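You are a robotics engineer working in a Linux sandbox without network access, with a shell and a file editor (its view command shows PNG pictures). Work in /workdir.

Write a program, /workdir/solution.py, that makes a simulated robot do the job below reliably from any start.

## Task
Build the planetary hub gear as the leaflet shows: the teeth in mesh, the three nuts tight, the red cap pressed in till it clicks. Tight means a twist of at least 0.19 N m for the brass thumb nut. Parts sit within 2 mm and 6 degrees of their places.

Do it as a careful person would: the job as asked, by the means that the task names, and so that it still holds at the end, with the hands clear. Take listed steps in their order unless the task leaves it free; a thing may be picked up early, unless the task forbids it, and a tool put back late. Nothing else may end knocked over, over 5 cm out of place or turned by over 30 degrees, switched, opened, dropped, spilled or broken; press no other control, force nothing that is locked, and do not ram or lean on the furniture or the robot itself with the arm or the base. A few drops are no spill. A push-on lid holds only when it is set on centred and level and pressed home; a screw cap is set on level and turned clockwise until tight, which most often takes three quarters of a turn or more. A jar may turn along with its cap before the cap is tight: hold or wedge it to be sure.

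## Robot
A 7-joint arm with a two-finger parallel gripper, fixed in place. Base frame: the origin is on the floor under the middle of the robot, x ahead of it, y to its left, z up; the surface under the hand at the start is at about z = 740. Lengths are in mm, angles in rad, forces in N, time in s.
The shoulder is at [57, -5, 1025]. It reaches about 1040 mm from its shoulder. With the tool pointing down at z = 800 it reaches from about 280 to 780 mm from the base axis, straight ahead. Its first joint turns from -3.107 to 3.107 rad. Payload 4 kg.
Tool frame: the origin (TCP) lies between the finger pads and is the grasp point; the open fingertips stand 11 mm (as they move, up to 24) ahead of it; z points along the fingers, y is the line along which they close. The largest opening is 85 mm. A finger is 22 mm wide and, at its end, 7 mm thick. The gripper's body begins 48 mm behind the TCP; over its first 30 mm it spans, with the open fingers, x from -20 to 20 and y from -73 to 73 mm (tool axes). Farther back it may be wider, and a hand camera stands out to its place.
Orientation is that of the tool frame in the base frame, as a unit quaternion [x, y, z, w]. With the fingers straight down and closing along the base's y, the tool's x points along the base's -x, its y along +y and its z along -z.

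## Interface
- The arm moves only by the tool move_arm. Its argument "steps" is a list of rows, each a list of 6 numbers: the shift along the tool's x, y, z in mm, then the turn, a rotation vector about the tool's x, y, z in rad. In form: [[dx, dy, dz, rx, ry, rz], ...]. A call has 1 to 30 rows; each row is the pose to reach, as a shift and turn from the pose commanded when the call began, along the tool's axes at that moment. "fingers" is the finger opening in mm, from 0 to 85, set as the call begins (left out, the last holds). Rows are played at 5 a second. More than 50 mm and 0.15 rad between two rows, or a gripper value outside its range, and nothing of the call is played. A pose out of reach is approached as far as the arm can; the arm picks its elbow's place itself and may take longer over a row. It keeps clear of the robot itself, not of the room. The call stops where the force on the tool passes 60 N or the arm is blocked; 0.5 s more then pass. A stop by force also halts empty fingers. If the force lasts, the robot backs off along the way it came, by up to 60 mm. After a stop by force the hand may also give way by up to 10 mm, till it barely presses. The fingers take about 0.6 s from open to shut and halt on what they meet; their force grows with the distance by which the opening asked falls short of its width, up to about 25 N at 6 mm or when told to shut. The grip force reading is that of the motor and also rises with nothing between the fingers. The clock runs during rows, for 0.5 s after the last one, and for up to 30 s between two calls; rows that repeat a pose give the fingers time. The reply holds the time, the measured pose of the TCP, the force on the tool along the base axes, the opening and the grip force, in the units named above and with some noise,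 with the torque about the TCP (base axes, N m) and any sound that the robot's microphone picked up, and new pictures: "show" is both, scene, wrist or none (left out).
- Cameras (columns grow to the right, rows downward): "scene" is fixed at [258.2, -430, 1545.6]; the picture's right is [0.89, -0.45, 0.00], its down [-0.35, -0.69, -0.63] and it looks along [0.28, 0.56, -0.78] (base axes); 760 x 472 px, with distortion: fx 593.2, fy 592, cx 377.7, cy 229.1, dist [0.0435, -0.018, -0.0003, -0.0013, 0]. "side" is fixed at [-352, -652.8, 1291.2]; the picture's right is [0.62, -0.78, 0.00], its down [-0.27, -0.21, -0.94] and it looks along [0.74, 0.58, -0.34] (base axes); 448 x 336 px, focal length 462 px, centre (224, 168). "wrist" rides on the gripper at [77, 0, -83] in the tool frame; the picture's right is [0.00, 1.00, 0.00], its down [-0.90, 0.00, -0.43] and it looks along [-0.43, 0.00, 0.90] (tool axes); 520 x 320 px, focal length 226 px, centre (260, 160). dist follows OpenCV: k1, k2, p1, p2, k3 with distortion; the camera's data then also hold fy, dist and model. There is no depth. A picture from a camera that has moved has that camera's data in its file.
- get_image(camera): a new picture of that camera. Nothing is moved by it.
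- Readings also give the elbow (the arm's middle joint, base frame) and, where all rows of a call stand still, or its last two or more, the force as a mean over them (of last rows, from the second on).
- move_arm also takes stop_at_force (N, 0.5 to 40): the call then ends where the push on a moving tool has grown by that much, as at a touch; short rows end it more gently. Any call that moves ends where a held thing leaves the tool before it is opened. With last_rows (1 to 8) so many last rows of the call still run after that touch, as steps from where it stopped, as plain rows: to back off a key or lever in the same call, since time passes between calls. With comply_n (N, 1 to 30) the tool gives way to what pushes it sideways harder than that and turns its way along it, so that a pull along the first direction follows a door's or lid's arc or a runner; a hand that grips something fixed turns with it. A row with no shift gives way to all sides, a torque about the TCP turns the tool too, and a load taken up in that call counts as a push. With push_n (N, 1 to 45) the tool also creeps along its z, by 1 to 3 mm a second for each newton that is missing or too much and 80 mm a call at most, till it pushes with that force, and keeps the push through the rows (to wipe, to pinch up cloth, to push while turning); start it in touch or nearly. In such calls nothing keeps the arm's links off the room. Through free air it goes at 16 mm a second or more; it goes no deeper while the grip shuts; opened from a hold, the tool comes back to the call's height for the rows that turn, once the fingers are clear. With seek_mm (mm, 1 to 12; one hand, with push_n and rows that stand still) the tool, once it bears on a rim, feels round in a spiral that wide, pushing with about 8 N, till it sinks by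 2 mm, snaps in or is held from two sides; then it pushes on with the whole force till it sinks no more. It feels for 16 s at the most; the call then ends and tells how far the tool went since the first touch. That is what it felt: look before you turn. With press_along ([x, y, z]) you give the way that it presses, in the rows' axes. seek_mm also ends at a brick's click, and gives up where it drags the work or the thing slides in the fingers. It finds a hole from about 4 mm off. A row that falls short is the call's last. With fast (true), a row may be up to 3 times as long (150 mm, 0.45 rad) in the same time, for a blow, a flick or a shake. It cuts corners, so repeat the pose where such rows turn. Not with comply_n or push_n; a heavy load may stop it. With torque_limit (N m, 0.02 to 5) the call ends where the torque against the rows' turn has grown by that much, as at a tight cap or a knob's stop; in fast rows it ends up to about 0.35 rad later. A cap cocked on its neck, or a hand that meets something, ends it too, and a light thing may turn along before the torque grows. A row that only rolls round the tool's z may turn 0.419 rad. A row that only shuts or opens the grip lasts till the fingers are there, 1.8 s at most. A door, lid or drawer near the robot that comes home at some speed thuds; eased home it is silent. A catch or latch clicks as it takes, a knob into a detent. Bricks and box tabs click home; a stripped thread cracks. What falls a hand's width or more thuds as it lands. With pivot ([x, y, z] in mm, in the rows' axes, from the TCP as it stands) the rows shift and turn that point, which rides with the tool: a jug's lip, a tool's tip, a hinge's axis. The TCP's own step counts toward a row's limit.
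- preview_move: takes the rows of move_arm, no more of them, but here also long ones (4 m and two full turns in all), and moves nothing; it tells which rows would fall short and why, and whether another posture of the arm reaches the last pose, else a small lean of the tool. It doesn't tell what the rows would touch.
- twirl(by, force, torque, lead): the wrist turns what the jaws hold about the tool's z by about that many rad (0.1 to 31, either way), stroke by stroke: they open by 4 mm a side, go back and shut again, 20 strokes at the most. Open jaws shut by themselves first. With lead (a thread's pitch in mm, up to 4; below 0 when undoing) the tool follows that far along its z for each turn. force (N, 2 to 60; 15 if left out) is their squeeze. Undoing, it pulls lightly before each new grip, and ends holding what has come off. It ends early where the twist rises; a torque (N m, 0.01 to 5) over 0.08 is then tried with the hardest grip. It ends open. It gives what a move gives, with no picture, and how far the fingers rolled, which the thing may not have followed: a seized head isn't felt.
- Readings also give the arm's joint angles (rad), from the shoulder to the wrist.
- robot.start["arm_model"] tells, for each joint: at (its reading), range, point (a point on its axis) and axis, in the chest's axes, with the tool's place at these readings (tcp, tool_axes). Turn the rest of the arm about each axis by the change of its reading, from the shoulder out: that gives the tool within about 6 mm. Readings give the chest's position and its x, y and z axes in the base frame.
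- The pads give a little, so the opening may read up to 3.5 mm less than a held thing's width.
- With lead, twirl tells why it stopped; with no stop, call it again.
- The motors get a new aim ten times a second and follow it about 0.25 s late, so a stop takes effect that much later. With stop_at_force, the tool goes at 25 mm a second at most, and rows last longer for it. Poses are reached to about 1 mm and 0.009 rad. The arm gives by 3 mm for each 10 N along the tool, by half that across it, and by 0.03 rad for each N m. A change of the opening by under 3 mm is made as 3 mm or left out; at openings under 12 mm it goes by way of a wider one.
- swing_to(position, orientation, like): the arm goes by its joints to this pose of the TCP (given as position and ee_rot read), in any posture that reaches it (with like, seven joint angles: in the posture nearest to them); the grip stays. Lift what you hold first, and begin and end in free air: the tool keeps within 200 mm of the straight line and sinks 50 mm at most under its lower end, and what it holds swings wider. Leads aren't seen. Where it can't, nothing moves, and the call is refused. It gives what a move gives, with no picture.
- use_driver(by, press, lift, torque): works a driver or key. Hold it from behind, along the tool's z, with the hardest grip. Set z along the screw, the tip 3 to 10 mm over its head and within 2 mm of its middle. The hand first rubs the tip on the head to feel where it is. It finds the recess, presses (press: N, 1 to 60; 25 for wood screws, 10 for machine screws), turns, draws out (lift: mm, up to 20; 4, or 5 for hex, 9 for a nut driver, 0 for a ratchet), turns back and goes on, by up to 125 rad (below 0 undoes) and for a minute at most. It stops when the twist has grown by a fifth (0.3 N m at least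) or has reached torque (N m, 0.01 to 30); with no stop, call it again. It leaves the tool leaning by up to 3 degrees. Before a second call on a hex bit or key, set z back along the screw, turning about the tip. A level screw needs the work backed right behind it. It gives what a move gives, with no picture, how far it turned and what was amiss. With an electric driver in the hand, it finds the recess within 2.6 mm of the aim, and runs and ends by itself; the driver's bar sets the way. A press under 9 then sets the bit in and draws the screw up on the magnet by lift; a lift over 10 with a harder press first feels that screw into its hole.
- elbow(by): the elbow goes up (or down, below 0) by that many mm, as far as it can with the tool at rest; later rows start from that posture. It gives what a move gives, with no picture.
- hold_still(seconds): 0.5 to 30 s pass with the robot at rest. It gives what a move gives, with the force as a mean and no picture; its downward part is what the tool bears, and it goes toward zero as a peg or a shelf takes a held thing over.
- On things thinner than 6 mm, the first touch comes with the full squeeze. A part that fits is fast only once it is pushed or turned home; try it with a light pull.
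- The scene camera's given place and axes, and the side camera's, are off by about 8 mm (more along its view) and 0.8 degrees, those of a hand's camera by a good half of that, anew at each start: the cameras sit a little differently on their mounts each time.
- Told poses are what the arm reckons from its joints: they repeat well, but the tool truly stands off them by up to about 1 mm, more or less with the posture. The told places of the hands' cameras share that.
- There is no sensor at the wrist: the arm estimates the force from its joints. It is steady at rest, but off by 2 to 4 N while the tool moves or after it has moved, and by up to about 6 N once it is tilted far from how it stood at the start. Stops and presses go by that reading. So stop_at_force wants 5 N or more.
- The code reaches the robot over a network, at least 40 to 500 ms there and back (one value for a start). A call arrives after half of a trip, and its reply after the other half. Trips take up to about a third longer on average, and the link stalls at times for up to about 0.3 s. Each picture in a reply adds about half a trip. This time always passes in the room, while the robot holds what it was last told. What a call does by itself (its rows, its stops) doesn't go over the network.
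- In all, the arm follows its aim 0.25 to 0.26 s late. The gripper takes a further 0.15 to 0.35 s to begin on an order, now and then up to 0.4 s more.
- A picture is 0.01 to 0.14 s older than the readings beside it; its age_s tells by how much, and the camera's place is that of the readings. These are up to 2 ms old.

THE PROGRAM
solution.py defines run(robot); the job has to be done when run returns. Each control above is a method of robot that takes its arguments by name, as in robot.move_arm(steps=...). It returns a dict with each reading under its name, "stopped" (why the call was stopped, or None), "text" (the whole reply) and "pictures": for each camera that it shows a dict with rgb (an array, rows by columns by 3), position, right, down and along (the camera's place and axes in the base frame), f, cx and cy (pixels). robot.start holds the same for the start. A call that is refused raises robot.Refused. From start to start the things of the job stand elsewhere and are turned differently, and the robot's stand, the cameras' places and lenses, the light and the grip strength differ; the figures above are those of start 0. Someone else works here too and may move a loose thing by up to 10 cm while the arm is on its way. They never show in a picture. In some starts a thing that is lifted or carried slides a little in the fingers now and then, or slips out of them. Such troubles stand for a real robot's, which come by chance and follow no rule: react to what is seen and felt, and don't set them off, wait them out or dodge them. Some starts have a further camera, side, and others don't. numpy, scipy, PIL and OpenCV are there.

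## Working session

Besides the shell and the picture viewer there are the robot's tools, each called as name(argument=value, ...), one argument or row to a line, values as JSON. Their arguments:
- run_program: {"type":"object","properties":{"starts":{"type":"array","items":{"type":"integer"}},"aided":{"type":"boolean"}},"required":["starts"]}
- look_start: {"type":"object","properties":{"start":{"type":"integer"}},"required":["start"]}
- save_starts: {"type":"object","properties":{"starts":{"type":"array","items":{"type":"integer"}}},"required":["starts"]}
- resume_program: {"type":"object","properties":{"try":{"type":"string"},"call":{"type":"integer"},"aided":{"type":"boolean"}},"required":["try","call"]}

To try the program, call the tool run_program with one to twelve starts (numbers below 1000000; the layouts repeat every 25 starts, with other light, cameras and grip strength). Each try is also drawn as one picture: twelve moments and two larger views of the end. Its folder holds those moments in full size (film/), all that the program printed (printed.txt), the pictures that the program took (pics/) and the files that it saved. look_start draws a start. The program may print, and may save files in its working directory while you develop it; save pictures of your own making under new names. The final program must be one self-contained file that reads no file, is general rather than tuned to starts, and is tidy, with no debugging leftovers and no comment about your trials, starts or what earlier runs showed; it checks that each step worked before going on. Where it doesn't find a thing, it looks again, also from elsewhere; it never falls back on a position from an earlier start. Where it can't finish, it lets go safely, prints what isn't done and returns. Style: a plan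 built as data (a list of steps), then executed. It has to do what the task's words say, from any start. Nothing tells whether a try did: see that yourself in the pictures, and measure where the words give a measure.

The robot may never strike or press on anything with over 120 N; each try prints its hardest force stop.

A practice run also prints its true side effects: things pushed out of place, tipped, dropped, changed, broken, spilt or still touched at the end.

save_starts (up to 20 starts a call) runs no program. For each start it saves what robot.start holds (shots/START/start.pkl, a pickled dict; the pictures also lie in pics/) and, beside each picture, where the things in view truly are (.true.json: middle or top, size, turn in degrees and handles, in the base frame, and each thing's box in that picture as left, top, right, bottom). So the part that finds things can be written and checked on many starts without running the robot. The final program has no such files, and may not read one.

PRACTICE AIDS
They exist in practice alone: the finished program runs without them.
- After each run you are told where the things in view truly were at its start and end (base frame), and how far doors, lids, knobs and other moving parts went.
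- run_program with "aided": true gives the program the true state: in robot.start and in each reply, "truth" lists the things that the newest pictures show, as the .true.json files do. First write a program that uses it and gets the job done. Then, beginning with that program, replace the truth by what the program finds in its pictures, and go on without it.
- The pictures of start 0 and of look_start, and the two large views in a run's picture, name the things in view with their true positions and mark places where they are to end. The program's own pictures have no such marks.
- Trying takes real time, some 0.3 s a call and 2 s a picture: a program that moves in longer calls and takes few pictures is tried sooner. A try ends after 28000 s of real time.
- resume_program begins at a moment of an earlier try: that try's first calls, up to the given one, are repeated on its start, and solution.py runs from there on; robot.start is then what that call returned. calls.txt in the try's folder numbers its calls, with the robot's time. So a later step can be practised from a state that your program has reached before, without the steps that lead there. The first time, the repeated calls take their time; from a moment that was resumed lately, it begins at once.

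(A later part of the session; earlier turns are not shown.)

run_program(
  starts=[418,422,414,404,132,112,79,126,162,88,117,167],
)

```text
start 418: the program ran to its end; ended at 223 s after 115 calls; force stops 0; side effects: none; picture: runs/042_start418/film.png
truly, at the start (base frame, mm): planet carrier middle [690.0, 292.0, 768.0], turned 98.0 degrees; black ring gear middle [657.0, 450.0, 749.0], turned -90.0 degrees; planet pin middle [484.0, 428.0, 766.0], turned -109.0 degrees; planet gear middle [535.0, -158.0, 752.0], turned 60.0 degrees; planet pin middle [469.0, 386.0, 766.0], turned -109.0 degrees; planet gear middle [605.0, 170.0, 752.0], turned 91.0 degrees; planet pin middle [455.0, 345.0, 766.0], turned -109.0 degrees; planet gear middle [727.0, -113.0, 752.0], turned -140.0 degrees; bronze thrust washer middle [525.0, 218.0, 756.0], turned -86.0 degrees; bronze thrust washer middle [528.0, 172.0, 756.0], turned -86.0 degrees; bronze thrust washer middle [531.0, 126.0, 756.0], turned -86.0 degrees; bronze thrust washer middle [534.0, 80.0, 756.0], turned -86.0 degrees; sun gear middle [382.0, 137.0, 752.0], turned 166.0 degrees; blue carrier cover middle [799.0, 584.0, 749.0], turned 98.0 degrees; brass thumb nut middle [457.0, -21.0, 751.0], turned -18.0 degrees; brass thumb nut middle [606.0, -20.0, 751.0], turned -175.0 degrees
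truly, at the end (base frame, mm): planet carrier middle [665.0, 280.0, 768.0], turned 101.0 degrees; black ring gear middle [666.0, 280.0, 761.0], turned -13.0 degrees; planet pin middle [484.0, 428.0, 766.0], turned -109.0 degrees; planet gear middle [535.0, -158.0, 752.0], turned 60.0 degrees; planet pin middle [469.0, 386.0, 766.0], turned -109.0 degrees; planet gear middle [605.0, 170.0, 752.0], turned 91.0 degrees; planet pin middle [455.0, 345.0, 766.0], turned -109.0 degrees; planet gear middle [727.0, -113.0, 752.0], turned -140.0 degrees; bronze thrust washer middle [525.0, 218.0, 756.0], turned -86.0 degrees; bronze thrust washer middle [528.0, 172.0, 756.0], turned -86.0 degrees; bronze thrust washer middle [531.0, 126.0, 756.0], turned -86.0 degrees; bronze thrust washer middle [534.0, 80.0, 756.0], turned -86.0 degrees; sun gear middle [382.0, 137.0, 752.0], turned 166.0 degrees; blue carrier cover middle [799.0, 584.0, 749.0], turned 98.0 degrees; brass thumb nut middle [457.0, -21.0, 751.0], turned -18.0 degrees; brass thumb nut middle [606.0, -20.0, 751.0], turned -175.0 degrees
['[67] STEP lay the ring gear on the carrier t 130.7 cpu 6.2'] 1 troubles PRINT Not done: stand pin 1 in its hole; stand pin 2 in its hole; stand pin 3 in

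start 422: the program ran to its end; ended at 271 s after 123 calls; force stops 0; side effects: none; picture: runs/042_start422/film.png
truly, at the start (base frame, mm): planet carrier middle [600.0, 337.0, 768.0], turned -90.0 degrees; black ring gear middle [700.0, 508.0, 749.0], turned -80.0 degrees; planet pin middle [416.0, 482.0, 766.0], turned -65.0 degrees; planet gear middle [374.0, 205.0, 752.0], turned -33.0 degrees; planet pin middle [435.0, 442.0, 766.0], turned -65.0 degrees; planet gear middle [594.0, 208.0, 752.0], turned -15.0 degrees; planet pin middle [454.0, 403.0, 766.0], turned -65.0 degrees; planet gear middle [452.0, 125.0, 752.0], turned -108.0 degrees; bronze thrust washer middle [525.0, 186.0, 756.0], turned -90.0 degrees; bronze thrust washer middle [525.0, 140.0, 756.0], turned -90.0 degrees; bronze thrust washer middle [525.0, 94.0, 756.0], turned -90.0 degrees; bronze thrust washer middle [525.0, 48.0, 756.0], turned -90.0 degrees; sun gear middle [888.0, 17.0, 752.0], turned 26.0 degrees; blue carrier cover middle [540.0, 668.0, 749.0], turned -30.0 degrees; brass thumb nut middle [663.0, -17.0, 751.0], turned -23.0 degrees; brass thumb nut middle [449.0, 283.0, 751.0], turned -132.0 degrees
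truly, at the end (base frame, mm): planet carrier middle [600.0, 337.0, 768.0], turned -90.0 degrees; black ring gear middle [601.0, 337.0, 761.0], turned -84.0 degrees; planet pin middle [416.0, 482.0, 766.0], turned -65.0 degrees; planet gear middle [374.0, 205.0, 752.0], turned -33.0 degrees; planet pin middle [435.0, 442.0, 766.0], turned -65.0 degrees; planet gear middle [594.0, 208.0, 752.0], turned -15.0 degrees; planet pin middle [454.0, 403.0, 766.0], turned -65.0 degrees; planet gear middle [452.0, 125.0, 752.0], turned -108.0 degrees; bronze thrust washer middle [525.0, 186.0, 756.0], turned -90.0 degrees; bronze thrust washer middle [525.0, 140.0, 756.0], turned -90.0 degrees; bronze thrust washer middle [525.0, 94.0, 756.0], turned -90.0 degrees; bronze thrust washer middle [525.0, 48.0, 756.0], turned -90.0 degrees; sun gear middle [888.0, 17.0, 752.0], turned 26.0 degrees; blue carrier cover middle [540.0, 668.0, 749.0], turned -30.0 degrees; brass thumb nut middle [663.0, -17.0, 751.0], turned -23.0 degrees; brass thumb nut middle [449.0, 283.0, 751.0], turned -132.0 degrees
['[75] STEP lay the ring gear on the carrier t 163.4 cpu 6.1'] 1 troubles PRINT Not done: stand pin 1 in its hole; stand pin 2 in its hole; stand pin 3 in

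start 414: the program ran to its end; ended at 198 s after 106 calls; force stops 0; side effects: none; picture: runs/042_start414/film.png
truly, at the start (base frame, mm): planet carrier middle [474.0, 314.0, 768.0], turned -77.0 degrees; black ring gear middle [698.0, 385.0, 749.0], turned 110.0 degrees; planet pin middle [464.0, 565.0, 766.0], turned -66.0 degrees; planet gear middle [453.0, 159.0, 752.0], turned -28.0 degrees; planet pin middle [482.0, 524.0, 766.0], turned -66.0 degrees; planet gear middle [670.0, 117.0, 752.0], turned 139.0 degrees; planet pin middle [500.0, 484.0, 766.0], turned -66.0 degrees; planet gear middle [599.0, 107.0, 752.0], turned -107.0 degrees; bronze thrust washer middle [525.0, 186.0, 756.0], turned -90.0 degrees; bronze thrust washer middle [525.0, 140.0, 756.0], turned -90.0 degrees; bronze thrust washer middle [525.0, 94.0, 756.0], turned -90.0 degrees; bronze thrust washer middle [525.0, 48.0, 756.0], turned -90.0 degrees; sun gear middle [788.0, -64.0, 752.0], turned -13.0 degrees; blue carrier cover middle [652.0, 574.0, 749.0], turned 153.0 degrees; brass thumb nut middle [713.0, -18.0, 751.0], turned -24.0 degrees; brass thumb nut middle [558.0, -43.0, 751.0], turned 146.0 degrees
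truly, at the end (base frame, mm): planet carrier middle [474.0, 315.0, 768.0], turned -77.0 degrees; black ring gear middle [474.0, 315.0, 761.0], turned 164.0 degrees; planet pin middle [464.0, 565.0, 766.0], turned -66.0 degrees; planet gear middle [453.0, 159.0, 752.0], turned -28.0 degrees; planet pin middle [482.0, 524.0, 766.0], turned -66.0 degrees; planet gear middle [670.0, 117.0, 752.0], turned 139.0 degrees; planet pin middle [500.0, 484.0, 766.0], turned -66.0 degrees; planet gear middle [599.0, 107.0, 752.0], turned -107.0 degrees; bronze thrust washer middle [525.0, 186.0, 756.0], turned -90.0 degrees; bronze thrust washer middle [525.0, 140.0, 756.0], turned -90.0 degrees; bronze thrust washer middle [525.0, 94.0, 756.0], turned -90.0 degrees; bronze thrust washer middle [525.0, 48.0, 756.0], turned -90.0 degrees; sun gear middle [788.0, -64.0, 752.0], turned -13.0 degrees; blue carrier cover middle [652.0, 574.0, 749.0], turned 153.0 degrees; brass thumb nut middle [713.0, -18.0, 751.0], turned -24.0 degrees; brass thumb nut middle [558.0, -43.0, 751.0], turned 146.0 degrees
['[59] STEP lay the ring gear on the carrier t 110.4 cpu 6.7'] 1 troubles PRINT Not done: stand pin 1 in its hole; stand pin 2 in its hole; stand pin 3 in

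start 404: the program ran to its end; ended at 161 s after 78 calls; force stops 0; side effects: none; picture: runs/042_start404/film.png
truly, at the start (base frame, mm): planet carrier middle [602.0, 274.0, 768.0], turned -88.0 degrees; black ring gear middle [645.0, 515.0, 749.0], turned 91.0 degrees; planet pin middle [489.0, 507.0, 766.0], turned -61.0 degrees; planet gear middle [334.0, 81.0, 752.0], turned -107.0 degrees; planet pin middle [511.0, 468.0, 766.0], turned -61.0 degrees; planet gear middle [631.0, 401.0, 752.0], turned -179.0 degrees; planet pin middle [532.0, 430.0, 766.0], turned -61.0 degrees; planet gear middle [755.0, 0.0, 752.0], turned 126.0 degrees; bronze thrust washer middle [520.0, 156.0, 756.0], turned -84.0 degrees; bronze thrust washer middle [525.0, 110.0, 756.0], turned -84.0 degrees; bronze thrust washer middle [529.0, 65.0, 756.0], turned -84.0 degrees; bronze thrust washer middle [533.0, 19.0, 756.0], turned -84.0 degrees; sun gear middle [607.0, 13.0, 752.0], turned 59.0 degrees; blue carrier cover middle [703.0, 678.0, 749.0], turned -160.0 degrees; brass thumb nut middle [715.0, -71.0, 751.0], turned -41.0 degrees; brass thumb nut middle [452.0, 23.0, 751.0], turned -10.0 degrees
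truly, at the end (base frame, mm): planet carrier middle [602.0, 275.0, 768.0], turned -87.0 degrees; black ring gear middle [602.0, 276.0, 761.0], turned 24.0 degrees; planet pin middle [489.0, 507.0, 766.0], turned -61.0 degrees; planet gear middle [334.0, 81.0, 752.0], turned -107.0 degrees; planet pin middle [511.0, 468.0, 766.0], turned -61.0 degrees; planet gear middle [631.0, 401.0, 752.0], turned -179.0 degrees; planet pin middle [532.0, 430.0, 766.0], turned -61.0 degrees; planet gear middle [755.0, 0.0, 752.0], turned 126.0 degrees; bronze thrust washer middle [520.0, 156.0, 756.0], turned -84.0 degrees; bronze thrust washer middle [525.0, 110.0, 756.0], turned -84.0 degrees; bronze thrust washer middle [529.0, 65.0, 756.0], turned -84.0 degrees; bronze thrust washer middle [533.0, 19.0, 756.0], turned -84.0 degrees; sun gear middle [607.0, 13.0, 752.0], turned 59.0 degrees; blue carrier cover middle [703.0, 678.0, 749.0], turned -160.0 degrees; brass thumb nut middle [715.0, -71.0, 751.0], turned -41.0 degrees; brass thumb nut middle [452.0, 23.0, 751.0], turned -10.0 degrees
['[38] STEP lay the ring gear on the carrier t 67.5 cpu 4.7'] 0 troubles PRINT Not done: stand pin 1 in its hole; stand pin 2 in its hole; stand pin 3 in

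start 132: the program ran to its end; ended at 241 s after 136 calls; force stops 0; side effects: none; picture: runs/042_start132/film.png
truly, at the start (base frame, mm): planet carrier middle [663.0, 339.0, 768.0], turned -90.0 degrees; black ring gear middle [730.0, 518.0, 749.0], turned 105.0 degrees; planet pin middle [540.0, 562.0, 766.0], turned -78.0 degrees; planet gear middle [672.0, 1.0, 752.0], turned -81.0 degrees; planet pin middle [550.0, 519.0, 766.0], turned -78.0 degrees; planet gear middle [791.0, 173.0, 752.0], turned 29.0 degrees; planet pin middle [559.0, 476.0, 766.0], turned -78.0 degrees; planet gear middle [683.0, 220.0, 752.0], turned 80.0 degrees; bronze thrust washer middle [554.0, 211.0, 756.0], turned -90.0 degrees; bronze thrust washer middle [554.0, 165.0, 756.0], turned -90.0 degrees; bronze thrust washer middle [554.0, 119.0, 756.0], turned -90.0 degrees; bronze thrust washer middle [554.0, 73.0, 756.0], turned -90.0 degrees; sun gear middle [784.0, 2.0, 752.0], turned -135.0 degrees; blue carrier cover middle [554.0, 684.0, 749.0], turned 66.0 degrees; brass thumb nut middle [472.0, 359.0, 751.0], turned -175.0 degrees; brass thumb nut middle [526.0, 396.0, 751.0], turned -55.0 degrees
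truly, at the end (base frame, mm): planet carrier middle [646.0, 327.0, 768.0], turned -92.0 degrees; black ring gear middle [646.0, 327.0, 761.0], turned -56.0 degrees; planet pin middle [540.0, 562.0, 766.0], turned -78.0 degrees; planet gear middle [672.0, 1.0, 752.0], turned -81.0 degrees; planet pin middle [550.0, 519.0, 766.0], turned -78.0 degrees; planet gear middle [791.0, 173.0, 752.0], turned 29.0 degrees; planet pin middle [559.0, 476.0, 766.0], turned -78.0 degrees; planet gear middle [683.0, 220.0, 752.0], turned 80.0 degrees; bronze thrust washer middle [554.0, 211.0, 756.0], turned -90.0 degrees; bronze thrust washer middle [554.0, 165.0, 756.0], turned -90.0 degrees; bronze thrust washer middle [554.0, 119.0, 756.0], turned -90.0 degrees; bronze thrust washer middle [554.0, 73.0, 756.0], turned -90.0 degrees; sun gear middle [784.0, 2.0, 752.0], turned -135.0 degrees; blue carrier cover middle [554.0, 684.0, 749.0], turned 66.0 degrees; brass thumb nut middle [472.0, 359.0, 751.0], turned -175.0 degrees; brass thumb nut middle [526.0, 396.0, 751.0], turned -55.0 degrees
['[89] STEP lay the ring gear on the carrier t 155.2 cpu 7.4'] 2 troubles PRINT Not done: stand pin 1 in its hole; stand pin 2 in its hole; stand pin 3 in

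start 112: the program ran to its end; ended at 149 s after 77 calls; force stops 0; side effects: none; picture: runs/042_start112/film.png
truly, at the start (base frame, mm): planet carrier middle [465.0, 318.0, 768.0], turned 21.0 degrees; black ring gear middle [721.0, 413.0, 749.0], turned -5.0 degrees; planet pin middle [564.0, 545.0, 766.0], turned -78.0 degrees; planet gear middle [656.0, 27.0, 752.0], turned -91.0 degrees; planet pin middle [573.0, 502.0, 766.0], turned -78.0 degrees; planet gear middle [691.0, -35.0, 752.0], turned -19.0 degrees; planet pin middle [582.0, 459.0, 766.0], turned -78.0 degrees; planet gear middle [627.0, 134.0, 752.0], turned 31.0 degrees; bronze thrust washer middle [507.0, 169.0, 756.0], turned -91.0 degrees; bronze thrust washer middle [506.0, 123.0, 756.0], turned -91.0 degrees; bronze thrust washer middle [506.0, 77.0, 756.0], turned -91.0 degrees; bronze thrust washer middle [505.0, 31.0, 756.0], turned -91.0 degrees; sun gear middle [711.0, 170.0, 752.0], turned -133.0 degrees; blue carrier cover middle [544.0, 709.0, 749.0], turned 49.0 degrees; brass thumb nut middle [835.0, 10.0, 751.0], turned 118.0 degrees; brass thumb nut middle [672.0, 252.0, 751.0], turned 107.0 degrees
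truly, at the end (base frame, mm): planet carrier middle [465.0, 318.0, 768.0], turned 21.0 degrees; black ring gear middle [465.0, 319.0, 761.0], turned 41.0 degrees; planet pin middle [564.0, 545.0, 766.0], turned -78.0 degrees; planet gear middle [656.0, 27.0, 752.0], turned -91.0 degrees; planet pin middle [573.0, 502.0, 766.0], turned -78.0 degrees; planet gear middle [691.0, -35.0, 752.0], turned -19.0 degrees; planet pin middle [582.0, 459.0, 766.0], turned -78.0 degrees; planet gear middle [627.0, 134.0, 752.0], turned 31.0 degrees; bronze thrust washer middle [507.0, 169.0, 756.0], turned -91.0 degrees; bronze thrust washer middle [506.0, 123.0, 756.0], turned -91.0 degrees; bronze thrust washer middle [506.0, 77.0, 756.0], turned -91.0 degrees; bronze thrust washer middle [505.0, 31.0, 756.0], turned -91.0 degrees; sun gear middle [711.0, 170.0, 752.0], turned -133.0 degrees; blue carrier cover middle [544.0, 709.0, 749.0], turned 49.0 degrees; brass thumb nut middle [835.0, 10.0, 751.0], turned 118.0 degrees; brass thumb nut middle [672.0, 252.0, 751.0], turned 107.0 degrees
['[38] STEP lay the ring gear on the carrier t 68.9 cpu 5.7'] 0 troubles PRINT Not done: stand pin 1 in its hole; stand pin 2 in its hole; stand pin 3 in

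start 79: the program ran to its end; ended at 273 s after 146 calls; force stops 0; side effects: none; picture: runs/042_start79/film.png
truly, at the start (base frame, mm): planet carrier middle [602.0, 274.0, 768.0], turned -88.0 degrees; black ring gear middle [645.0, 515.0, 749.0], turned 91.0 degrees; planet pin middle [489.0, 507.0, 766.0], turned -61.0 degrees; planet gear middle [334.0, 81.0, 752.0], turned -107.0 degrees; planet pin middle [511.0, 468.0, 766.0], turned -61.0 degrees; planet gear middle [631.0, 401.0, 752.0], turned -179.0 degrees; planet pin middle [532.0, 430.0, 766.0], turned -61.0 degrees; planet gear middle [755.0, 0.0, 752.0], turned 126.0 degrees; bronze thrust washer middle [520.0, 156.0, 756.0], turned -84.0 degrees; bronze thrust washer middle [525.0, 110.0, 756.0], turned -84.0 degrees; bronze thrust washer middle [529.0, 65.0, 756.0], turned -84.0 degrees; bronze thrust washer middle [533.0, 19.0, 756.0], turned -84.0 degrees; sun gear middle [607.0, 13.0, 752.0], turned 59.0 degrees; blue carrier cover middle [703.0, 678.0, 749.0], turned -160.0 degrees; brass thumb nut middle [715.0, -71.0, 751.0], turned -41.0 degrees; brass thumb nut middle [452.0, 23.0, 751.0], turned -10.0 degrees
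truly, at the end (base frame, mm): planet carrier middle [602.0, 274.0, 768.0], turned -88.0 degrees; black ring gear middle [602.0, 274.0, 761.0], turned -105.0 degrees; planet pin middle [487.0, 513.0, 766.0], turned -61.0 degrees; planet gear middle [334.0, 81.0, 752.0], turned -107.0 degrees; planet pin middle [508.0, 474.0, 766.0], turned -61.0 degrees; planet gear middle [631.0, 401.0, 752.0], turned -179.0 degrees; planet pin middle [530.0, 436.0, 766.0], turned -61.0 degrees; planet gear middle [755.0, 0.0, 752.0], turned 126.0 degrees; bronze thrust washer middle [520.0, 156.0, 756.0], turned -84.0 degrees; bronze thrust washer middle [525.0, 110.0, 756.0], turned -84.0 degrees; bronze thrust washer middle [529.0, 65.0, 756.0], turned -84.0 degrees; bronze thrust washer middle [533.0, 19.0, 756.0], turned -84.0 degrees; sun gear middle [607.0, 13.0, 752.0], turned 59.0 degrees; blue carrier cover middle [703.0, 678.0, 749.0], turned -160.0 degrees; brass thumb nut middle [715.0, -71.0, 751.0], turned -41.0 degrees; brass thumb nut middle [452.0, 23.0, 751.0], turned -10.0 degrees
['[102] STEP lay the ring gear on the carrier t 186.2 cpu 7.2'] 2 troubles PRINT Not done: stand pin 1 in its hole; stand pin 2 in its hole; stand pin 3 in

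start 126: the program ran to its end; ended at 147 s after 76 calls; force stops 0; side effects: none; picture: runs/042_start126/film.png
truly, at the start (base frame, mm): planet carrier middle [658.0, 232.0, 768.0], turned 34.0 degrees; black ring gear middle [721.0, 420.0, 749.0], turned -90.0 degrees; planet pin middle [545.0, 467.0, 766.0], turned -76.0 degrees; planet gear middle [656.0, -33.0, 752.0], turned 15.0 degrees; planet pin middle [556.0, 424.0, 766.0], turned -76.0 degrees; planet gear middle [592.0, 45.0, 752.0], turned -96.0 degrees; planet pin middle [567.0, 382.0, 766.0], turned -76.0 degrees; planet gear middle [758.0, -23.0, 752.0], turned 170.0 degrees; bronze thrust washer middle [525.0, 86.0, 756.0], turned -90.0 degrees; bronze thrust washer middle [525.0, 40.0, 756.0], turned -90.0 degrees; bronze thrust washer middle [525.0, -6.0, 756.0], turned -90.0 degrees; bronze thrust washer middle [525.0, -52.0, 756.0], turned -90.0 degrees; sun gear middle [688.0, 58.0, 752.0], turned 153.0 degrees; blue carrier cover middle [544.0, 623.0, 749.0], turned -58.0 degrees; brass thumb nut middle [488.0, 218.0, 751.0], turned 48.0 degrees; brass thumb nut middle [421.0, 136.0, 751.0], turned -109.0 degrees
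truly, at the end (base frame, mm): planet carrier middle [658.0, 232.0, 768.0], turned 34.0 degrees; black ring gear middle [658.0, 231.0, 761.0], turned -147.0 degrees; planet pin middle [545.0, 467.0, 766.0], turned -76.0 degrees; planet gear middle [656.0, -33.0, 752.0], turned 15.0 degrees; planet pin middle [556.0, 424.0, 766.0], turned -76.0 degrees; planet gear middle [592.0, 45.0, 752.0], turned -96.0 degrees; planet pin middle [567.0, 382.0, 766.0], turned -76.0 degrees; planet gear middle [758.0, -23.0, 752.0], turned 170.0 degrees; bronze thrust washer middle [525.0, 86.0, 756.0], turned -90.0 degrees; bronze thrust washer middle [525.0, 40.0, 756.0], turned -90.0 degrees; bronze thrust washer middle [525.0, -6.0, 756.0], turned -90.0 degrees; bronze thrust washer middle [525.0, -52.0, 756.0], turned -90.0 degrees; sun gear middle [688.0, 58.0, 752.0], turned 153.0 degrees; blue carrier cover middle [544.0, 623.0, 749.0], turned -58.0 degrees; brass thumb nut middle [488.0, 218.0, 751.0], turned 48.0 degrees; brass thumb nut middle [421.0, 136.0, 751.0], turned -109.0 degrees
['[38] STEP lay the ring gear on the carrier t 68.2 cpu 5.0'] 0 troubles PRINT Not done: stand pin 1 in its hole; stand pin 2 in its hole; stand pin 3 in

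start 162: the program ran to its end; ended at 289 s after 151 calls; force stops 0; side effects: none; picture: runs/042_start162/film.png
truly, at the start (base frame, mm): planet carrier middle [465.0, 318.0, 768.0], turned 21.0 degrees; black ring gear middle [721.0, 413.0, 749.0], turned -5.0 degrees; planet pin middle [564.0, 545.0, 766.0], turned -78.0 degrees; planet gear middle [656.0, 27.0, 752.0], turned -91.0 degrees; planet pin middle [573.0, 502.0, 766.0], turned -78.0 degrees; planet gear middle [691.0, -35.0, 752.0], turned -19.0 degrees; planet pin middle [582.0, 459.0, 766.0], turned -78.0 degrees; planet gear middle [627.0, 134.0, 752.0], turned 31.0 degrees; bronze thrust washer middle [507.0, 169.0, 756.0], turned -91.0 degrees; bronze thrust washer middle [506.0, 123.0, 756.0], turned -91.0 degrees; bronze thrust washer middle [506.0, 77.0, 756.0], turned -91.0 degrees; bronze thrust washer middle [505.0, 31.0, 756.0], turned -91.0 degrees; sun gear middle [711.0, 170.0, 752.0], turned -133.0 degrees; blue carrier cover middle [544.0, 709.0, 749.0], turned 49.0 degrees; brass thumb nut middle [835.0, 10.0, 751.0], turned 118.0 degrees; brass thumb nut middle [672.0, 252.0, 751.0], turned 107.0 degrees
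truly, at the end (base frame, mm): planet carrier middle [465.0, 318.0, 768.0], turned 21.0 degrees; black ring gear middle [465.0, 319.0, 761.0], turned 84.0 degrees; planet pin middle [564.0, 545.0, 766.0], turned -78.0 degrees; planet gear middle [656.0, 27.0, 752.0], turned -91.0 degrees; planet pin middle [573.0, 502.0, 766.0], turned -78.0 degrees; planet gear middle [691.0, -35.0, 752.0], turned -19.0 degrees; planet pin middle [582.0, 459.0, 766.0], turned -78.0 degrees; planet gear middle [627.0, 134.0, 752.0], turned 31.0 degrees; bronze thrust washer middle [507.0, 169.0, 756.0], turned -91.0 degrees; bronze thrust washer middle [506.0, 123.0, 756.0], turned -91.0 degrees; bronze thrust washer middle [506.0, 77.0, 756.0], turned -91.0 degrees; bronze thrust washer middle [505.0, 31.0, 756.0], turned -91.0 degrees; sun gear middle [711.0, 170.0, 752.0], turned -133.0 degrees; blue carrier cover middle [544.0, 709.0, 749.0], turned 49.0 degrees; brass thumb nut middle [835.0, 10.0, 751.0], turned 118.0 degrees; brass thumb nut middle [672.0, 252.0, 751.0], turned 107.0 degrees
['[104] STEP lay the ring gear on the carrier t 196.8 cpu 8.3'] 3 troubles PRINT Not done: stand pin 1 in its hole; stand pin 2 in its hole; stand pin 3 in

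start 88: the program ran to its end; ended at 179 s after 87 calls; force stops 0; side effects: none; picture: runs/042_start88/film.png
truly, at the start (base frame, mm): planet carrier middle [730.0, 192.0, 768.0], turned -10.0 degrees; black ring gear middle [793.0, 444.0, 749.0], turned 161.0 degrees; planet pin middle [437.0, 284.0, 766.0], turned -68.0 degrees; planet gear middle [520.0, 91.0, 752.0], turned -148.0 degrees; planet pin middle [453.0, 244.0, 766.0], turned -68.0 degrees; planet gear middle [547.0, -288.0, 752.0], turned 103.0 degrees; planet pin middle [470.0, 203.0, 766.0], turned -68.0 degrees; planet gear middle [687.0, -187.0, 752.0], turned 38.0 degrees; bronze thrust washer middle [725.0, 45.0, 756.0], turned -116.0 degrees; bronze thrust washer middle [705.0, 3.0, 756.0], turned -116.0 degrees; bronze thrust washer middle [685.0, -38.0, 756.0], turned -116.0 degrees; bronze thrust washer middle [665.0, -80.0, 756.0], turned -116.0 degrees; sun gear middle [728.0, -273.0, 752.0], turned -11.0 degrees; blue carrier cover middle [421.0, 453.0, 749.0], turned 76.0 degrees; brass thumb nut middle [446.0, 23.0, 751.0], turned -76.0 degrees; brass thumb nut middle [582.0, 139.0, 751.0], turned -144.0 degrees
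truly, at the end (base frame, mm): planet carrier middle [699.0, 184.0, 768.0], turned -11.0 degrees; black ring gear middle [699.0, 184.0, 761.0], turned 179.0 degrees; planet pin middle [437.0, 284.0, 766.0], turned -68.0 degrees; planet gear middle [520.0, 91.0, 752.0], turned -148.0 degrees; planet pin middle [453.0, 244.0, 766.0], turned -68.0 degrees; planet gear middle [547.0, -288.0, 752.0], turned 103.0 degrees; planet pin middle [470.0, 203.0, 766.0], turned -68.0 degrees; planet gear middle [687.0, -187.0, 752.0], turned 38.0 degrees; bronze thrust washer middle [725.0, 45.0, 756.0], turned -116.0 degrees; bronze thrust washer middle [705.0, 3.0, 756.0], turned -116.0 degrees; bronze thrust washer middle [685.0, -38.0, 756.0], turned -116.0 degrees; bronze thrust washer middle [665.0, -80.0, 756.0], turned -116.0 degrees; sun gear middle [728.0, -273.0, 752.0], turned -11.0 degrees; blue carrier cover middle [421.0, 453.0, 749.0], turned 76.0 degrees; brass thumb nut middle [446.0, 23.0, 751.0], turned -76.0 degrees; brass thumb nut middle [582.0, 139.0, 751.0], turned -144.0 degrees
['[46] STEP lay the ring gear on the carrier t 94.9 cpu 4.5'] 0 troubles PRINT Not done: stand pin 1 in its hole; stand pin 2 in its hole; stand pin 3 in

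start 117: the program ran to its end; ended at 147 s after 77 calls; force stops 0; side effects: none; picture: runs/042_start117/film.png
truly, at the start (base frame, mm): planet carrier middle [605.0, 170.0, 768.0], turned -84.0 degrees; black ring gear middle [718.0, 380.0, 749.0], turned -95.0 degrees; planet pin middle [578.0, 386.0, 766.0], turned -115.0 degrees; planet gear middle [725.0, 268.0, 752.0], turned -90.0 degrees; planet pin middle [559.0, 346.0, 766.0], turned -115.0 degrees; planet gear middle [428.0, 132.0, 752.0], turned -85.0 degrees; planet pin middle [541.0, 306.0, 766.0], turned -115.0 degrees; planet gear middle [604.0, -151.0, 752.0], turned 169.0 degrees; bronze thrust washer middle [480.0, -11.0, 756.0], turned -71.0 degrees; bronze thrust washer middle [495.0, -54.0, 756.0], turned -71.0 degrees; bronze thrust washer middle [510.0, -98.0, 756.0], turned -71.0 degrees; bronze thrust washer middle [524.0, -142.0, 756.0], turned -71.0 degrees; sun gear middle [736.0, 95.0, 752.0], turned -145.0 degrees; blue carrier cover middle [661.0, 550.0, 749.0], turned 16.0 degrees; brass thumb nut middle [699.0, -53.0, 751.0], turned 49.0 degrees; brass thumb nut middle [746.0, -198.0, 751.0], turned -171.0 degrees
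truly, at the end (base frame, mm): planet carrier middle [605.0, 170.0, 768.0], turned -84.0 degrees; black ring gear middle [605.0, 170.0, 761.0], turned -124.0 degrees; planet pin middle [578.0, 386.0, 766.0], turned -115.0 degrees; planet gear middle [725.0, 268.0, 752.0], turned -90.0 degrees; planet pin middle [559.0, 346.0, 766.0], turned -115.0 degrees; planet gear middle [428.0, 132.0, 752.0], turned -85.0 degrees; planet pin middle [541.0, 306.0, 766.0], turned -115.0 degrees; planet gear middle [604.0, -151.0, 752.0], turned 169.0 degrees; bronze thrust washer middle [480.0, -11.0, 756.0], turned -71.0 degrees; bronze thrust washer middle [495.0, -54.0, 756.0], turned -71.0 degrees; bronze thrust washer middle [510.0, -98.0, 756.0], turned -71.0 degrees; bronze thrust washer middle [524.0, -142.0, 756.0], turned -71.0 degrees; sun gear middle [736.0, 95.0, 752.0], turned -145.0 degrees; blue carrier cover middle [661.0, 550.0, 749.0], turned 16.0 degrees; brass thumb nut middle [699.0, -53.0, 751.0], turned 49.0 degrees; brass thumb nut middle [746.0, -198.0, 751.0], turned -171.0 degrees
['[38] STEP lay the ring gear on the carrier t 66.2 cpu 4.5'] 0 troubles PRINT Not done: stand pin 1 in its hole; stand pin 2 in its hole; stand pin 3 in

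start 167: the program ran to its end; ended at 252 s after 121 calls; force stops 0; side effects: none; picture: runs/042_start167/film.png
truly, at the start (base frame, mm): planet carrier middle [605.0, 170.0, 768.0], turned -84.0 degrees; black ring gear middle [718.0, 380.0, 749.0], turned -95.0 degrees; planet pin middle [578.0, 386.0, 766.0], turned -115.0 degrees; planet gear middle [725.0, 268.0, 752.0], turned -90.0 degrees; planet pin middle [559.0, 346.0, 766.0], turned -115.0 degrees; planet gear middle [428.0, 132.0, 752.0], turned -85.0 degrees; planet pin middle [541.0, 306.0, 766.0], turned -115.0 degrees; planet gear middle [604.0, -151.0, 752.0], turned 169.0 degrees; bronze thrust washer middle [480.0, -11.0, 756.0], turned -71.0 degrees; bronze thrust washer middle [495.0, -54.0, 756.0], turned -71.0 degrees; bronze thrust washer middle [510.0, -98.0, 756.0], turned -71.0 degrees; bronze thrust washer middle [524.0, -142.0, 756.0], turned -71.0 degrees; sun gear middle [736.0, 95.0, 752.0], turned -145.0 degrees; blue carrier cover middle [661.0, 550.0, 749.0], turned 16.0 degrees; brass thumb nut middle [699.0, -53.0, 751.0], turned 49.0 degrees; brass thumb nut middle [746.0, -198.0, 751.0], turned -171.0 degrees
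truly, at the end (base frame, mm): planet carrier middle [605.0, 171.0, 768.0], turned -84.0 degrees; black ring gear middle [605.0, 171.0, 761.0], turned 161.0 degrees; planet pin middle [578.0, 386.0, 766.0], turned -115.0 degrees; planet gear middle [725.0, 268.0, 752.0], turned -90.0 degrees; planet pin middle [559.0, 346.0, 766.0], turned -115.0 degrees; planet gear middle [428.0, 132.0, 752.0], turned -85.0 degrees; planet pin middle [541.0, 306.0, 766.0], turned -115.0 degrees; planet gear middle [604.0, -151.0, 752.0], turned 169.0 degrees; bronze thrust washer middle [480.0, -11.0, 756.0], turned -71.0 degrees; bronze thrust washer middle [495.0, -54.0, 756.0], turned -71.0 degrees; bronze thrust washer middle [510.0, -98.0, 756.0], turned -71.0 degrees; bronze thrust washer middle [524.0, -142.0, 756.0], turned -71.0 degrees; sun gear middle [736.0, 95.0, 752.0], turned -145.0 degrees; blue carrier cover middle [661.0, 550.0, 749.0], turned 16.0 degrees; brass thumb nut middle [699.0, -53.0, 751.0], turned 49.0 degrees; brass thumb nut middle [746.0, -198.0, 751.0], turned -171.0 degrees
['[75] STEP lay the ring gear on the carrier t 162.6 cpu 5.5'] 1 troubles PRINT Not done: stand pin 1 in its hole; stand pin 2 in its hole; stand pin 3 in
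```

```bash
cd /workdir; for d in runs/042_*; do echo == $d; grep -h "INJECT\|CRASH\|grip ring\|swivel\|TROUBLE\|lowered\|put down\|seat ring\|LOCATE" $d/trace.txt | cut -c1-130; done
```

```text
== runs/042_start112
[44] swivel [-0.03 -0.72 -0.01] 0.82
[44] grip ring [ -1.82 -56.3   19.01] 12.4 21.1 [2.2, -1.5, 0.9] 0.02 0.3 0.3
[49] put down ring [430. 510.] -0.1 0.0 0.3 True
[57] swivel [ 0.06 -0.76 -0.  ] 0.79
[57] grip ring [ -0.06 -56.51  15.8 ] 12.0 21.3 [1.6, -1.8, -0.6] -0.0 0.0 0.0
[63] lowered ring 1.74 [0.42 0.05] [1.0, -3.1, 2.2]
[67] seat ring 0 [-0.16  0.39] 0.57 0.93
== runs/042_start117
[44] swivel [ 0.17 -0.    0.03] 0.77
[44] grip ring [-0.56 55.66 17.34] 11.6 36.8 [2.6, 0.8, 1.5] 0.59 0.15 0.15
[48] put down ring [470. 470.] -0.1 0.0 0.15 True
[56] swivel [-0.08  0.15 -0.  ] 0.84
[56] grip ring [ 0.32 56.03 15.66] 11.6 36.6 [2.5, -0.3, 3.4] -0.0 0.0 0.0
[63] lowered ring 1.65 [0.3  0.45] [2.5, -0.6, 0.0]
[67] seat ring 0 [0.93 0.85] 0.52 0.82
== runs/042_start126
[44] swivel [-0.07  0.5  -0.02] 0.83
[44] grip ring [ -1.27 -55.3   18.22] 11.8 26.5 [1.3, 1.8, 0.4] 0.03 0.3 0.3
[48] put down ring [430. 370.] -0.1 0.0 0.3 True
[56] swivel [-0.33  0.75 -0.  ] 0.76
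[56] grip ring [ -1.01 -54.91  16.1 ] 11.8 26.2 [0.5, 1.8, -1.5] -0.0 0.0 0.0
[62] lowered ring 1.75 [-0.39 -0.03] [1.2, -0.5, -5.3]
[66] seat ring 0 [ 1.27 -0.92] 0.53 0.78
== runs/042_start132
[52] swivel [1.76 0.1  0.86] 0.92
[52] grip ring [-0.53 56.01 20.57] 12.3 21.5 [0.0, -1.2, 0.5] 0.2 0.45 0.45
[54] TROUBLE a move ended early (stopped in row 19: the held thing left the tool; the commanded pose is now the measured one)
[62] LOCATE ring 1.57 [473. 511.] [430.1 517.    9. ] [0. 0. 1.] None
[68] LOCATE ring 1.53 [430. 517.] [430.1 517.    9. ] [0. 0. 1.] None
[74] swivel [ 0.06 -0.21  0.  ] 0.82
[74] grip ring [  0.16 -55.55  16.  ] 11.6 21.2 [0.6, 0.0, 0.6] 0.04 0.0 0.0
[78] INJECT off centre
[80] lowered ring 2.84 [-0.36 -0.64] [1.3, 0.0, -3.0]
[84] seat ring 0 [1.04 3.44] 0.79 0.74
[86] seat ring 0 [1.59 2.84] 0.75 0.77
[88] seat ring 0 [1.04 3.64] 0.75 0.79
[88] TROUBLE the ring does not sit in its place
[91] seat ring 0 [0.97 3.42] 0.81 0.74
[93] seat ring 0 [1.55 2.92] 0.75 0.79
[95] seat ring 0 [0.79 3.68] 0.76 0.77
[101] LOCATE ring 1.29 [648. 332.] [646.1 333.5  24.5] [-0.04  0.08  1.  ] None
[104] grip ring [ 0.26 53.53 20.76] 12.3 21.6 [2.8, -1.1, -0.1] 0.0 0.0 0.0
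[108] put down ring [410. 250.] -4.0 0.0 0.0 True
[116] swivel [-0.08 -0.15  0.  ] 0.96
[116] grip ring [ -0.78 -55.89  15.85] 12.0 21.7 [1.2, -0.9, -0.4] -0.07 0.0 0.0
[122] lowered ring 1.63 [0.3  0.19] [0.9, -1.0, -2.4]
[126] seat ring 0 [0.41 0.13] 0.62 0.91
== runs/042_start162
[44] swivel [-0.65 -0.09 -0.2 ] 0.82
[44] grip ring [ -2.3  -55.55  17.87] 12.1 21.7 [-1.5, -1.6, 2.7] 0.03 0.3 0.3
[49] put down ring [430. 510.] 0.2 0.0 0.3 True
[57] swivel [-0.27 -0.16 -0.  ] 0.85
[57] grip ring [ -0.05 -55.83  15.5 ] 12.1 21.6 [-0.3, 0.4, 1.8] -0.0 0.0 0.0
[59] TROUBLE a move ended early (stopped in row 3: the held thing left the tool; the commanded pose is now the measured one)
[67] LOCATE ring 1.5 [417. 498.] [432.4 509.8   9. ] [0. 0. 1.] None
[73] swivel [-0.57  0.22 -0.  ] 0.84
[73] grip ring [ -0.76 -55.94  15.99] 12.3 21.8 [0.8, 1.2, 1.5] 0.0 0.0 0.0
[75] TROUBLE a move ended early (stopped in row 4: the held thing left the tool; the commanded pose is now the measured one)
[83] LOCATE ring 1.45 [418. 495.] [435.4 510.1  10. ] [0. 0. 1.] None
[89] swivel [-0.22 -0.05  0.  ] 0.89
[89] grip ring [ -0.34 -55.9   16.05] 12.1 21.3 [-0.5, 1.4, 1.5] 0.01 0.0 0.0
[93] INJECT off centre
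[95] lowered ring 2.84 [-0.52  0.37] [-1.5, -1.7, -1.1]
[99] seat ring 0 [-3.17 -3.29] 0.76 0.78
[101] seat ring 0 [-3.09 -2.78] 0.76 0.8
[103] seat ring 0 [-3.33 -3.22] 0.66 0.58
[103] TROUBLE the ring does not sit in its place
[106] seat ring 0 [-3.16 -3.33] 0.75 0.78
[108] seat ring 0 [-3.16 -2.83] 0.77 0.82
[110] seat ring 0 [-3.17 -3.26] 0.67 0.58
[116] LOCATE ring 1.3 [462. 315.] [459.8 315.9  24.5] [-0.04 -0.08  1.  ] None
[119] grip ring [ 0.16 55.03 20.77] 12.3 21.5 [1.6, -1.8, 2.0] 0.0 0.0 0.0
[123] put down ring [330. 450.] -4.5 0.0 0.0 True
[131] swivel [-0.45 -0.14  0.  ] 0.86
[131] grip ring [ -0.78 -55.52  15.91] 11.7 21.8 [0.6, -0.1, 2.5] 0.0 0.0 0.0
[137] lowered ring 1.67 [-0.11 -0.25] [-1.7, -0.1, -0.3]
[141] seat ring 0 [0.3  0.58] 0.62 0.93
== runs/042_start167
[44] swivel [-0.01  0.38 -0.  ] 0.68
[44] grip ring [-0.96 55.43 17.67] 11.5 23.6 [-0.4, 0.0, 1.8] 0.58 0.15 0.15
[48] put down ring [470. 470.] -0.1 0.0 0.15 True
[56] swivel [-0.4   0.59 -0.  ] 0.82
[56] grip ring [-0.23 55.82 15.75] 11.5 24.0 [0.2, -1.0, 1.4] 0.0 0.0 0.0
[61] INJECT off centre
[63] lowered ring 3.44 [0.21 0.12] [-1.0, -0.9, -1.1]
[66] lowered ring 1.89 [0.31 7.22] [1.2, -2.8, 0.0]
[70] seat ring 0 [5.27 3.27] 0.54 0.12
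[72] seat ring 0 [2.24 1.76] 0.65 0.35
[74] seat ring 0 [3.75 2.21] 0.19 0.31
[74] TROUBLE the ring does not sit in its place
[77] seat ring 0 [5.3  3.34] 0.53 0.13
[79] seat ring 0 [2.14 1.86] 0.68 0.36
[81] seat ring 0 [3.87 2.24] 0.19 0.28
[87] LOCATE ring 1.28 [608. 180.] [608.  180.3  24.5] [0. 0. 1.] None
[90] grip ring [-1.84 54.66 15.19] 11.5 23.9 [1.3, -2.1, 5.0] 0.52 0.0 0.0
[94] put down ring [410. 270.] 1.2 0.0 0.0 True
[102] swivel [ 0.06 -0.91  0.  ] 0.93
[102] grip ring [ -0.16 -56.51  15.85] 12.1 24.0 [-0.7, -1.5, -1.5] -0.0 0.0 0.0
[107] lowered ring 1.81 [-0.17 -0.51] [-0.7, -0.6, -2.0]
[111] seat ring 0 [-0.27 -0.07] 0.61 0.91
== runs/042_start404
[44] swivel [ 0.33 -0.37  0.1 ] 0.73
[44] grip ring [ -1.11 -55.82  18.76] 12.2 43.9 [-2.3, -1.7, 0.5] 0.05 0.3 0.3
[48] put down ring [430. 330.] 0.1 0.0 0.3 True
[56] swivel [0.15 0.29 0.  ] 0.9
[56] grip ring [ -0.1  -55.62  15.36] 12.2 43.8 [-1.2, -1.0, -0.6] -0.0 0.0 0.0
[61] lowered ring 4.62 [ 0.55 -0.14] [-2.0, -2.8, -0.1]
[64] lowered ring 3.5 [0.25 1.26] [-0.9, -1.8, -3.4]
[68] seat ring 0 [0.01 0.5 ] 0.62 0.94
== runs/042_start414
[44] swivel [ 0.01 -0.66  0.  ] 0.95
[44] grip ring [  0.2  -55.61  15.56] 11.6 20.6 [0.1, -2.1, 4.4] -1.09 0.0 0.0
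[48] INJECT off centre
[50] lowered ring 2.8 [ 1.04 -0.19] [1.1, -0.4, -1.9]
[54] seat ring 0 [4.71 0.66] 0.67 0.83
[56] seat ring 0 [4.24 0.29] 0.7 0.58
[58] seat ring 0 [3.75 1.  ] 0.46 0.58
[58] TROUBLE the ring does not sit in its place
[61] seat ring 0 [4.75 0.66] 0.65 0.84
[63] seat ring 0 [4.53 0.33] 0.78 0.68
[65] seat ring 0 [3.96 0.94] 0.45 0.67
[71] LOCATE ring 1.27 [478. 315.] [479.9 319.9  24.5] [0.04 0.08 1.  ] None
[74] grip ring [-0.79 53.88 20.65] 13.2 20.7 [-0.6, -3.7, 3.1] -1.56 0.0 0.0
[79] put down ring [350. 450.] -3.1 0.0 0.0 True
[87] swivel [-0.2   0.13 -0.  ] 0.84
[87] grip ring [  0.1  -55.62  16.05] 11.6 20.8 [0.4, -0.4, 3.5] 0.0 0.0 0.0
[92] lowered ring 1.54 [-0.17  0.07] [-0.4, -1.0, 0.1]
[96] seat ring 0 [-0.13 -0.3 ] 0.63 0.97
== runs/042_start418
[52] swivel [-0.23 -0.85 -0.  ] 0.95
[52] grip ring [ -0.34 -56.13  15.67] 11.9 21.6 [0.7, -0.9, 1.3] -1.24 0.0 0.0
[56] INJECT off centre
[58] lowered ring 1.81 [ 0.9  -0.17] [0.6, -0.7, -0.6]
[62] seat ring 0 [-3.32 -2.97] 0.67 0.8
[64] seat ring 0 [-2.68 -2.48] 0.82 0.68
[66] seat ring 0 [-3.38 -3.03] 0.69 0.57
[66] TROUBLE the ring does not sit in its place
[69] seat ring 0 [-3.29 -2.94] 0.66 0.78
[71] seat ring 0 [-2.57 -2.4 ] 0.83 0.64
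[73] seat ring 0 [-3.31 -2.94] 0.66 0.53
[79] LOCATE ring 1.26 [662. 278.] [661.4 278.8  24.5] [-0.09  0.    1.  ] None
[82] grip ring [ -0.17 -56.24  20.18] 11.6 21.3 [0.4, -2.6, 0.4] 0.0 0.0 0.0
[87] put down ring [330. 290.] -3.8 0.0 0.0 True
[95] swivel [-0.13 -0.12 -0.  ] 0.94
[95] grip ring [ -0.62 -55.19  16.16] 11.6 22.0 [1.9, -1.5, 1.3] 0.01 0.0 0.0
[101] lowered ring 1.33 [-0.06  0.12] [-2.3, 0.1, 0.7]
[105] seat ring 0 [1.68 0.48] 0.55 0.68
== runs/042_start422
[44] swivel [ 0.45 -0.37  0.22] 0.89
[44] grip ring [ -2.4  -55.73  19.6 ] 11.5 21.3 [1.7, 1.3, -0.7] -0.05 0.45 0.45
[49] put down ring [330. 350.] -0.4 0.0 0.45 True
[60] swivel [0.05 0.31 0.  ] 0.89
[60] grip ring [ -0.11 -55.1   16.  ] 11.5 20.9 [0.4, -0.6, 1.3] 0.0 0.0 0.0
[64] INJECT off centre
[66] lowered ring 1.24 [ 0.41 -0.17] [0.0, -0.2, 1.1]
[70] seat ring 0 [-3.81 -1.18] 0.67 0.79
[72] seat ring 0 [-2.87 -1.51] 0.79 0.62
[74] seat ring 0 [-3.79 -1.42] 0.77 0.57
[74] TROUBLE the ring does not sit in its place
[77] seat ring 0 [-3.82 -1.22] 0.7 0.8
[79] seat ring 0 [-2.83 -1.55] 0.79 0.62
[81] seat ring 0 [-3.91 -1.44] 0.77 0.58
[87] LOCATE ring 1.25 [596. 335.] [596.2 333.6  24.5] [-0.04 -0.08  1.  ] None
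[90] grip ring [-0.76 56.27 20.56] 12.6 20.8 [1.9, 1.9, 0.9] 0.0 0.0 0.0
[94] put down ring [330. 350.] -2.5 0.0 0.0 True
[102] swivel [-0.41 -0.3   0.  ] 0.88
[102] grip ring [ -0.45 -55.82  15.55] 11.8 21.0 [0.7, 0.2, 0.8] -0.0 0.0 0.0
[108] lowered ring 1.77 [0.28 0.02] [0.0, -0.3, -2.0]
[112] seat ring 0 [ 0.38 -0.01] 0.52 0.92
== runs/042_start79
[45] swivel [ 1.94 -0.8   0.6 ] 0.84
[45] grip ring [ -0.06 -56.36  18.48] 12.2 20.7 [-0.8, -1.5, 1.6] 0.04 0.3 0.3
[49] put down ring [410. 370.] -0.4 0.0 0.3 True
[57] swivel [ 0.27 -0.32  0.  ] 0.9
[57] grip ring [  0.01 -55.92  15.75] 11.9 20.6 [1.6, 0.3, 1.7] -0.01 0.0 0.0
[60] INJECT off centre
[62] lowered ring 2.09 [-0.27 -0.15] [-0.3, 0.4, -0.4]
[66] seat ring 0 [ 1.38 -3.  ] 0.49 0.53
[68] seat ring 0 [ 2.   -3.07] 0.71 0.67
[70] seat ring 0 [ 0.64 -2.69] 0.4 0.36
[70] TROUBLE the ring does not sit in its place
[73] seat ring 0 [ 1.48 -3.  ] 0.46 0.56
[75] seat ring 0 [ 1.88 -3.01] 0.6 0.63
[77] seat ring 0 [ 0.58 -2.6 ] 0.39 0.34
[83] LOCATE ring 1.27 [604. 271.] [602.4 273.6  25. ] [-0.09  0.    1.  ] None
[86] grip ring [-0.12 55.24 19.73] 11.6 20.8 [-0.3, -0.3, 2.4] 0.0 0.0 0.0
[90] put down ring [410. 330.] -4.8 0.0 0.0 True
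[98] swivel [-0.1  -0.56  0.  ] 0.91
[98] grip ring [ -0.05 -56.21  15.54] 11.9 20.7 [0.7, -1.4, 0.3] 0.01 0.0 0.0
[100] TROUBLE the ring slipped in the fingers
[108] LOCATE ring 1.33 [535. 352.] [550.7 350.9  13.5] [-0.04  0.08  1.  ] None
[115] grip ring [-0.38 55.66 15.45] 14.3 20.5 [-2.1, 1.0, 5.3] 0.26 0.0 0.0
[119] put down ring [410. 370.] -0.6 0.0 0.0 True
[127] swivel [0.21 0.13 0.  ] 0.84
[127] grip ring [  0.3  -55.78  15.7 ] 11.6 20.7 [-1.1, -0.6, 0.7] 0.07 0.0 0.0
[132] lowered ring 1.95 [-0.23 -0.21] [-0.4, 0.3, -2.6]
[136] seat ring 0 [-0.47 -0.03] 0.59 0.91
== runs/042_start88
[52] swivel [0.7  0.15 0.47] 0.99
[52] grip ring [ -2.59 -55.46  20.27] 13.2 23.7 [-0.8, -0.8, 0.2] -0.06 0.6 0.6
[56] put down ring [570. 370.] 0.2 0.0 0.6 True
[67] swivel [-0.18 -0.4  -0.  ] 0.91
[67] grip ring [ -0.73 -56.12  17.34] 12.0 24.3 [1.3, 0.0, 2.8] -0.06 0.0 0.0
[73] lowered ring 0.39 [0.43 0.32] [4.3, 0.1, 0.1]
[77] seat ring 0 [1.01 1.45] 0.49 0.67
```

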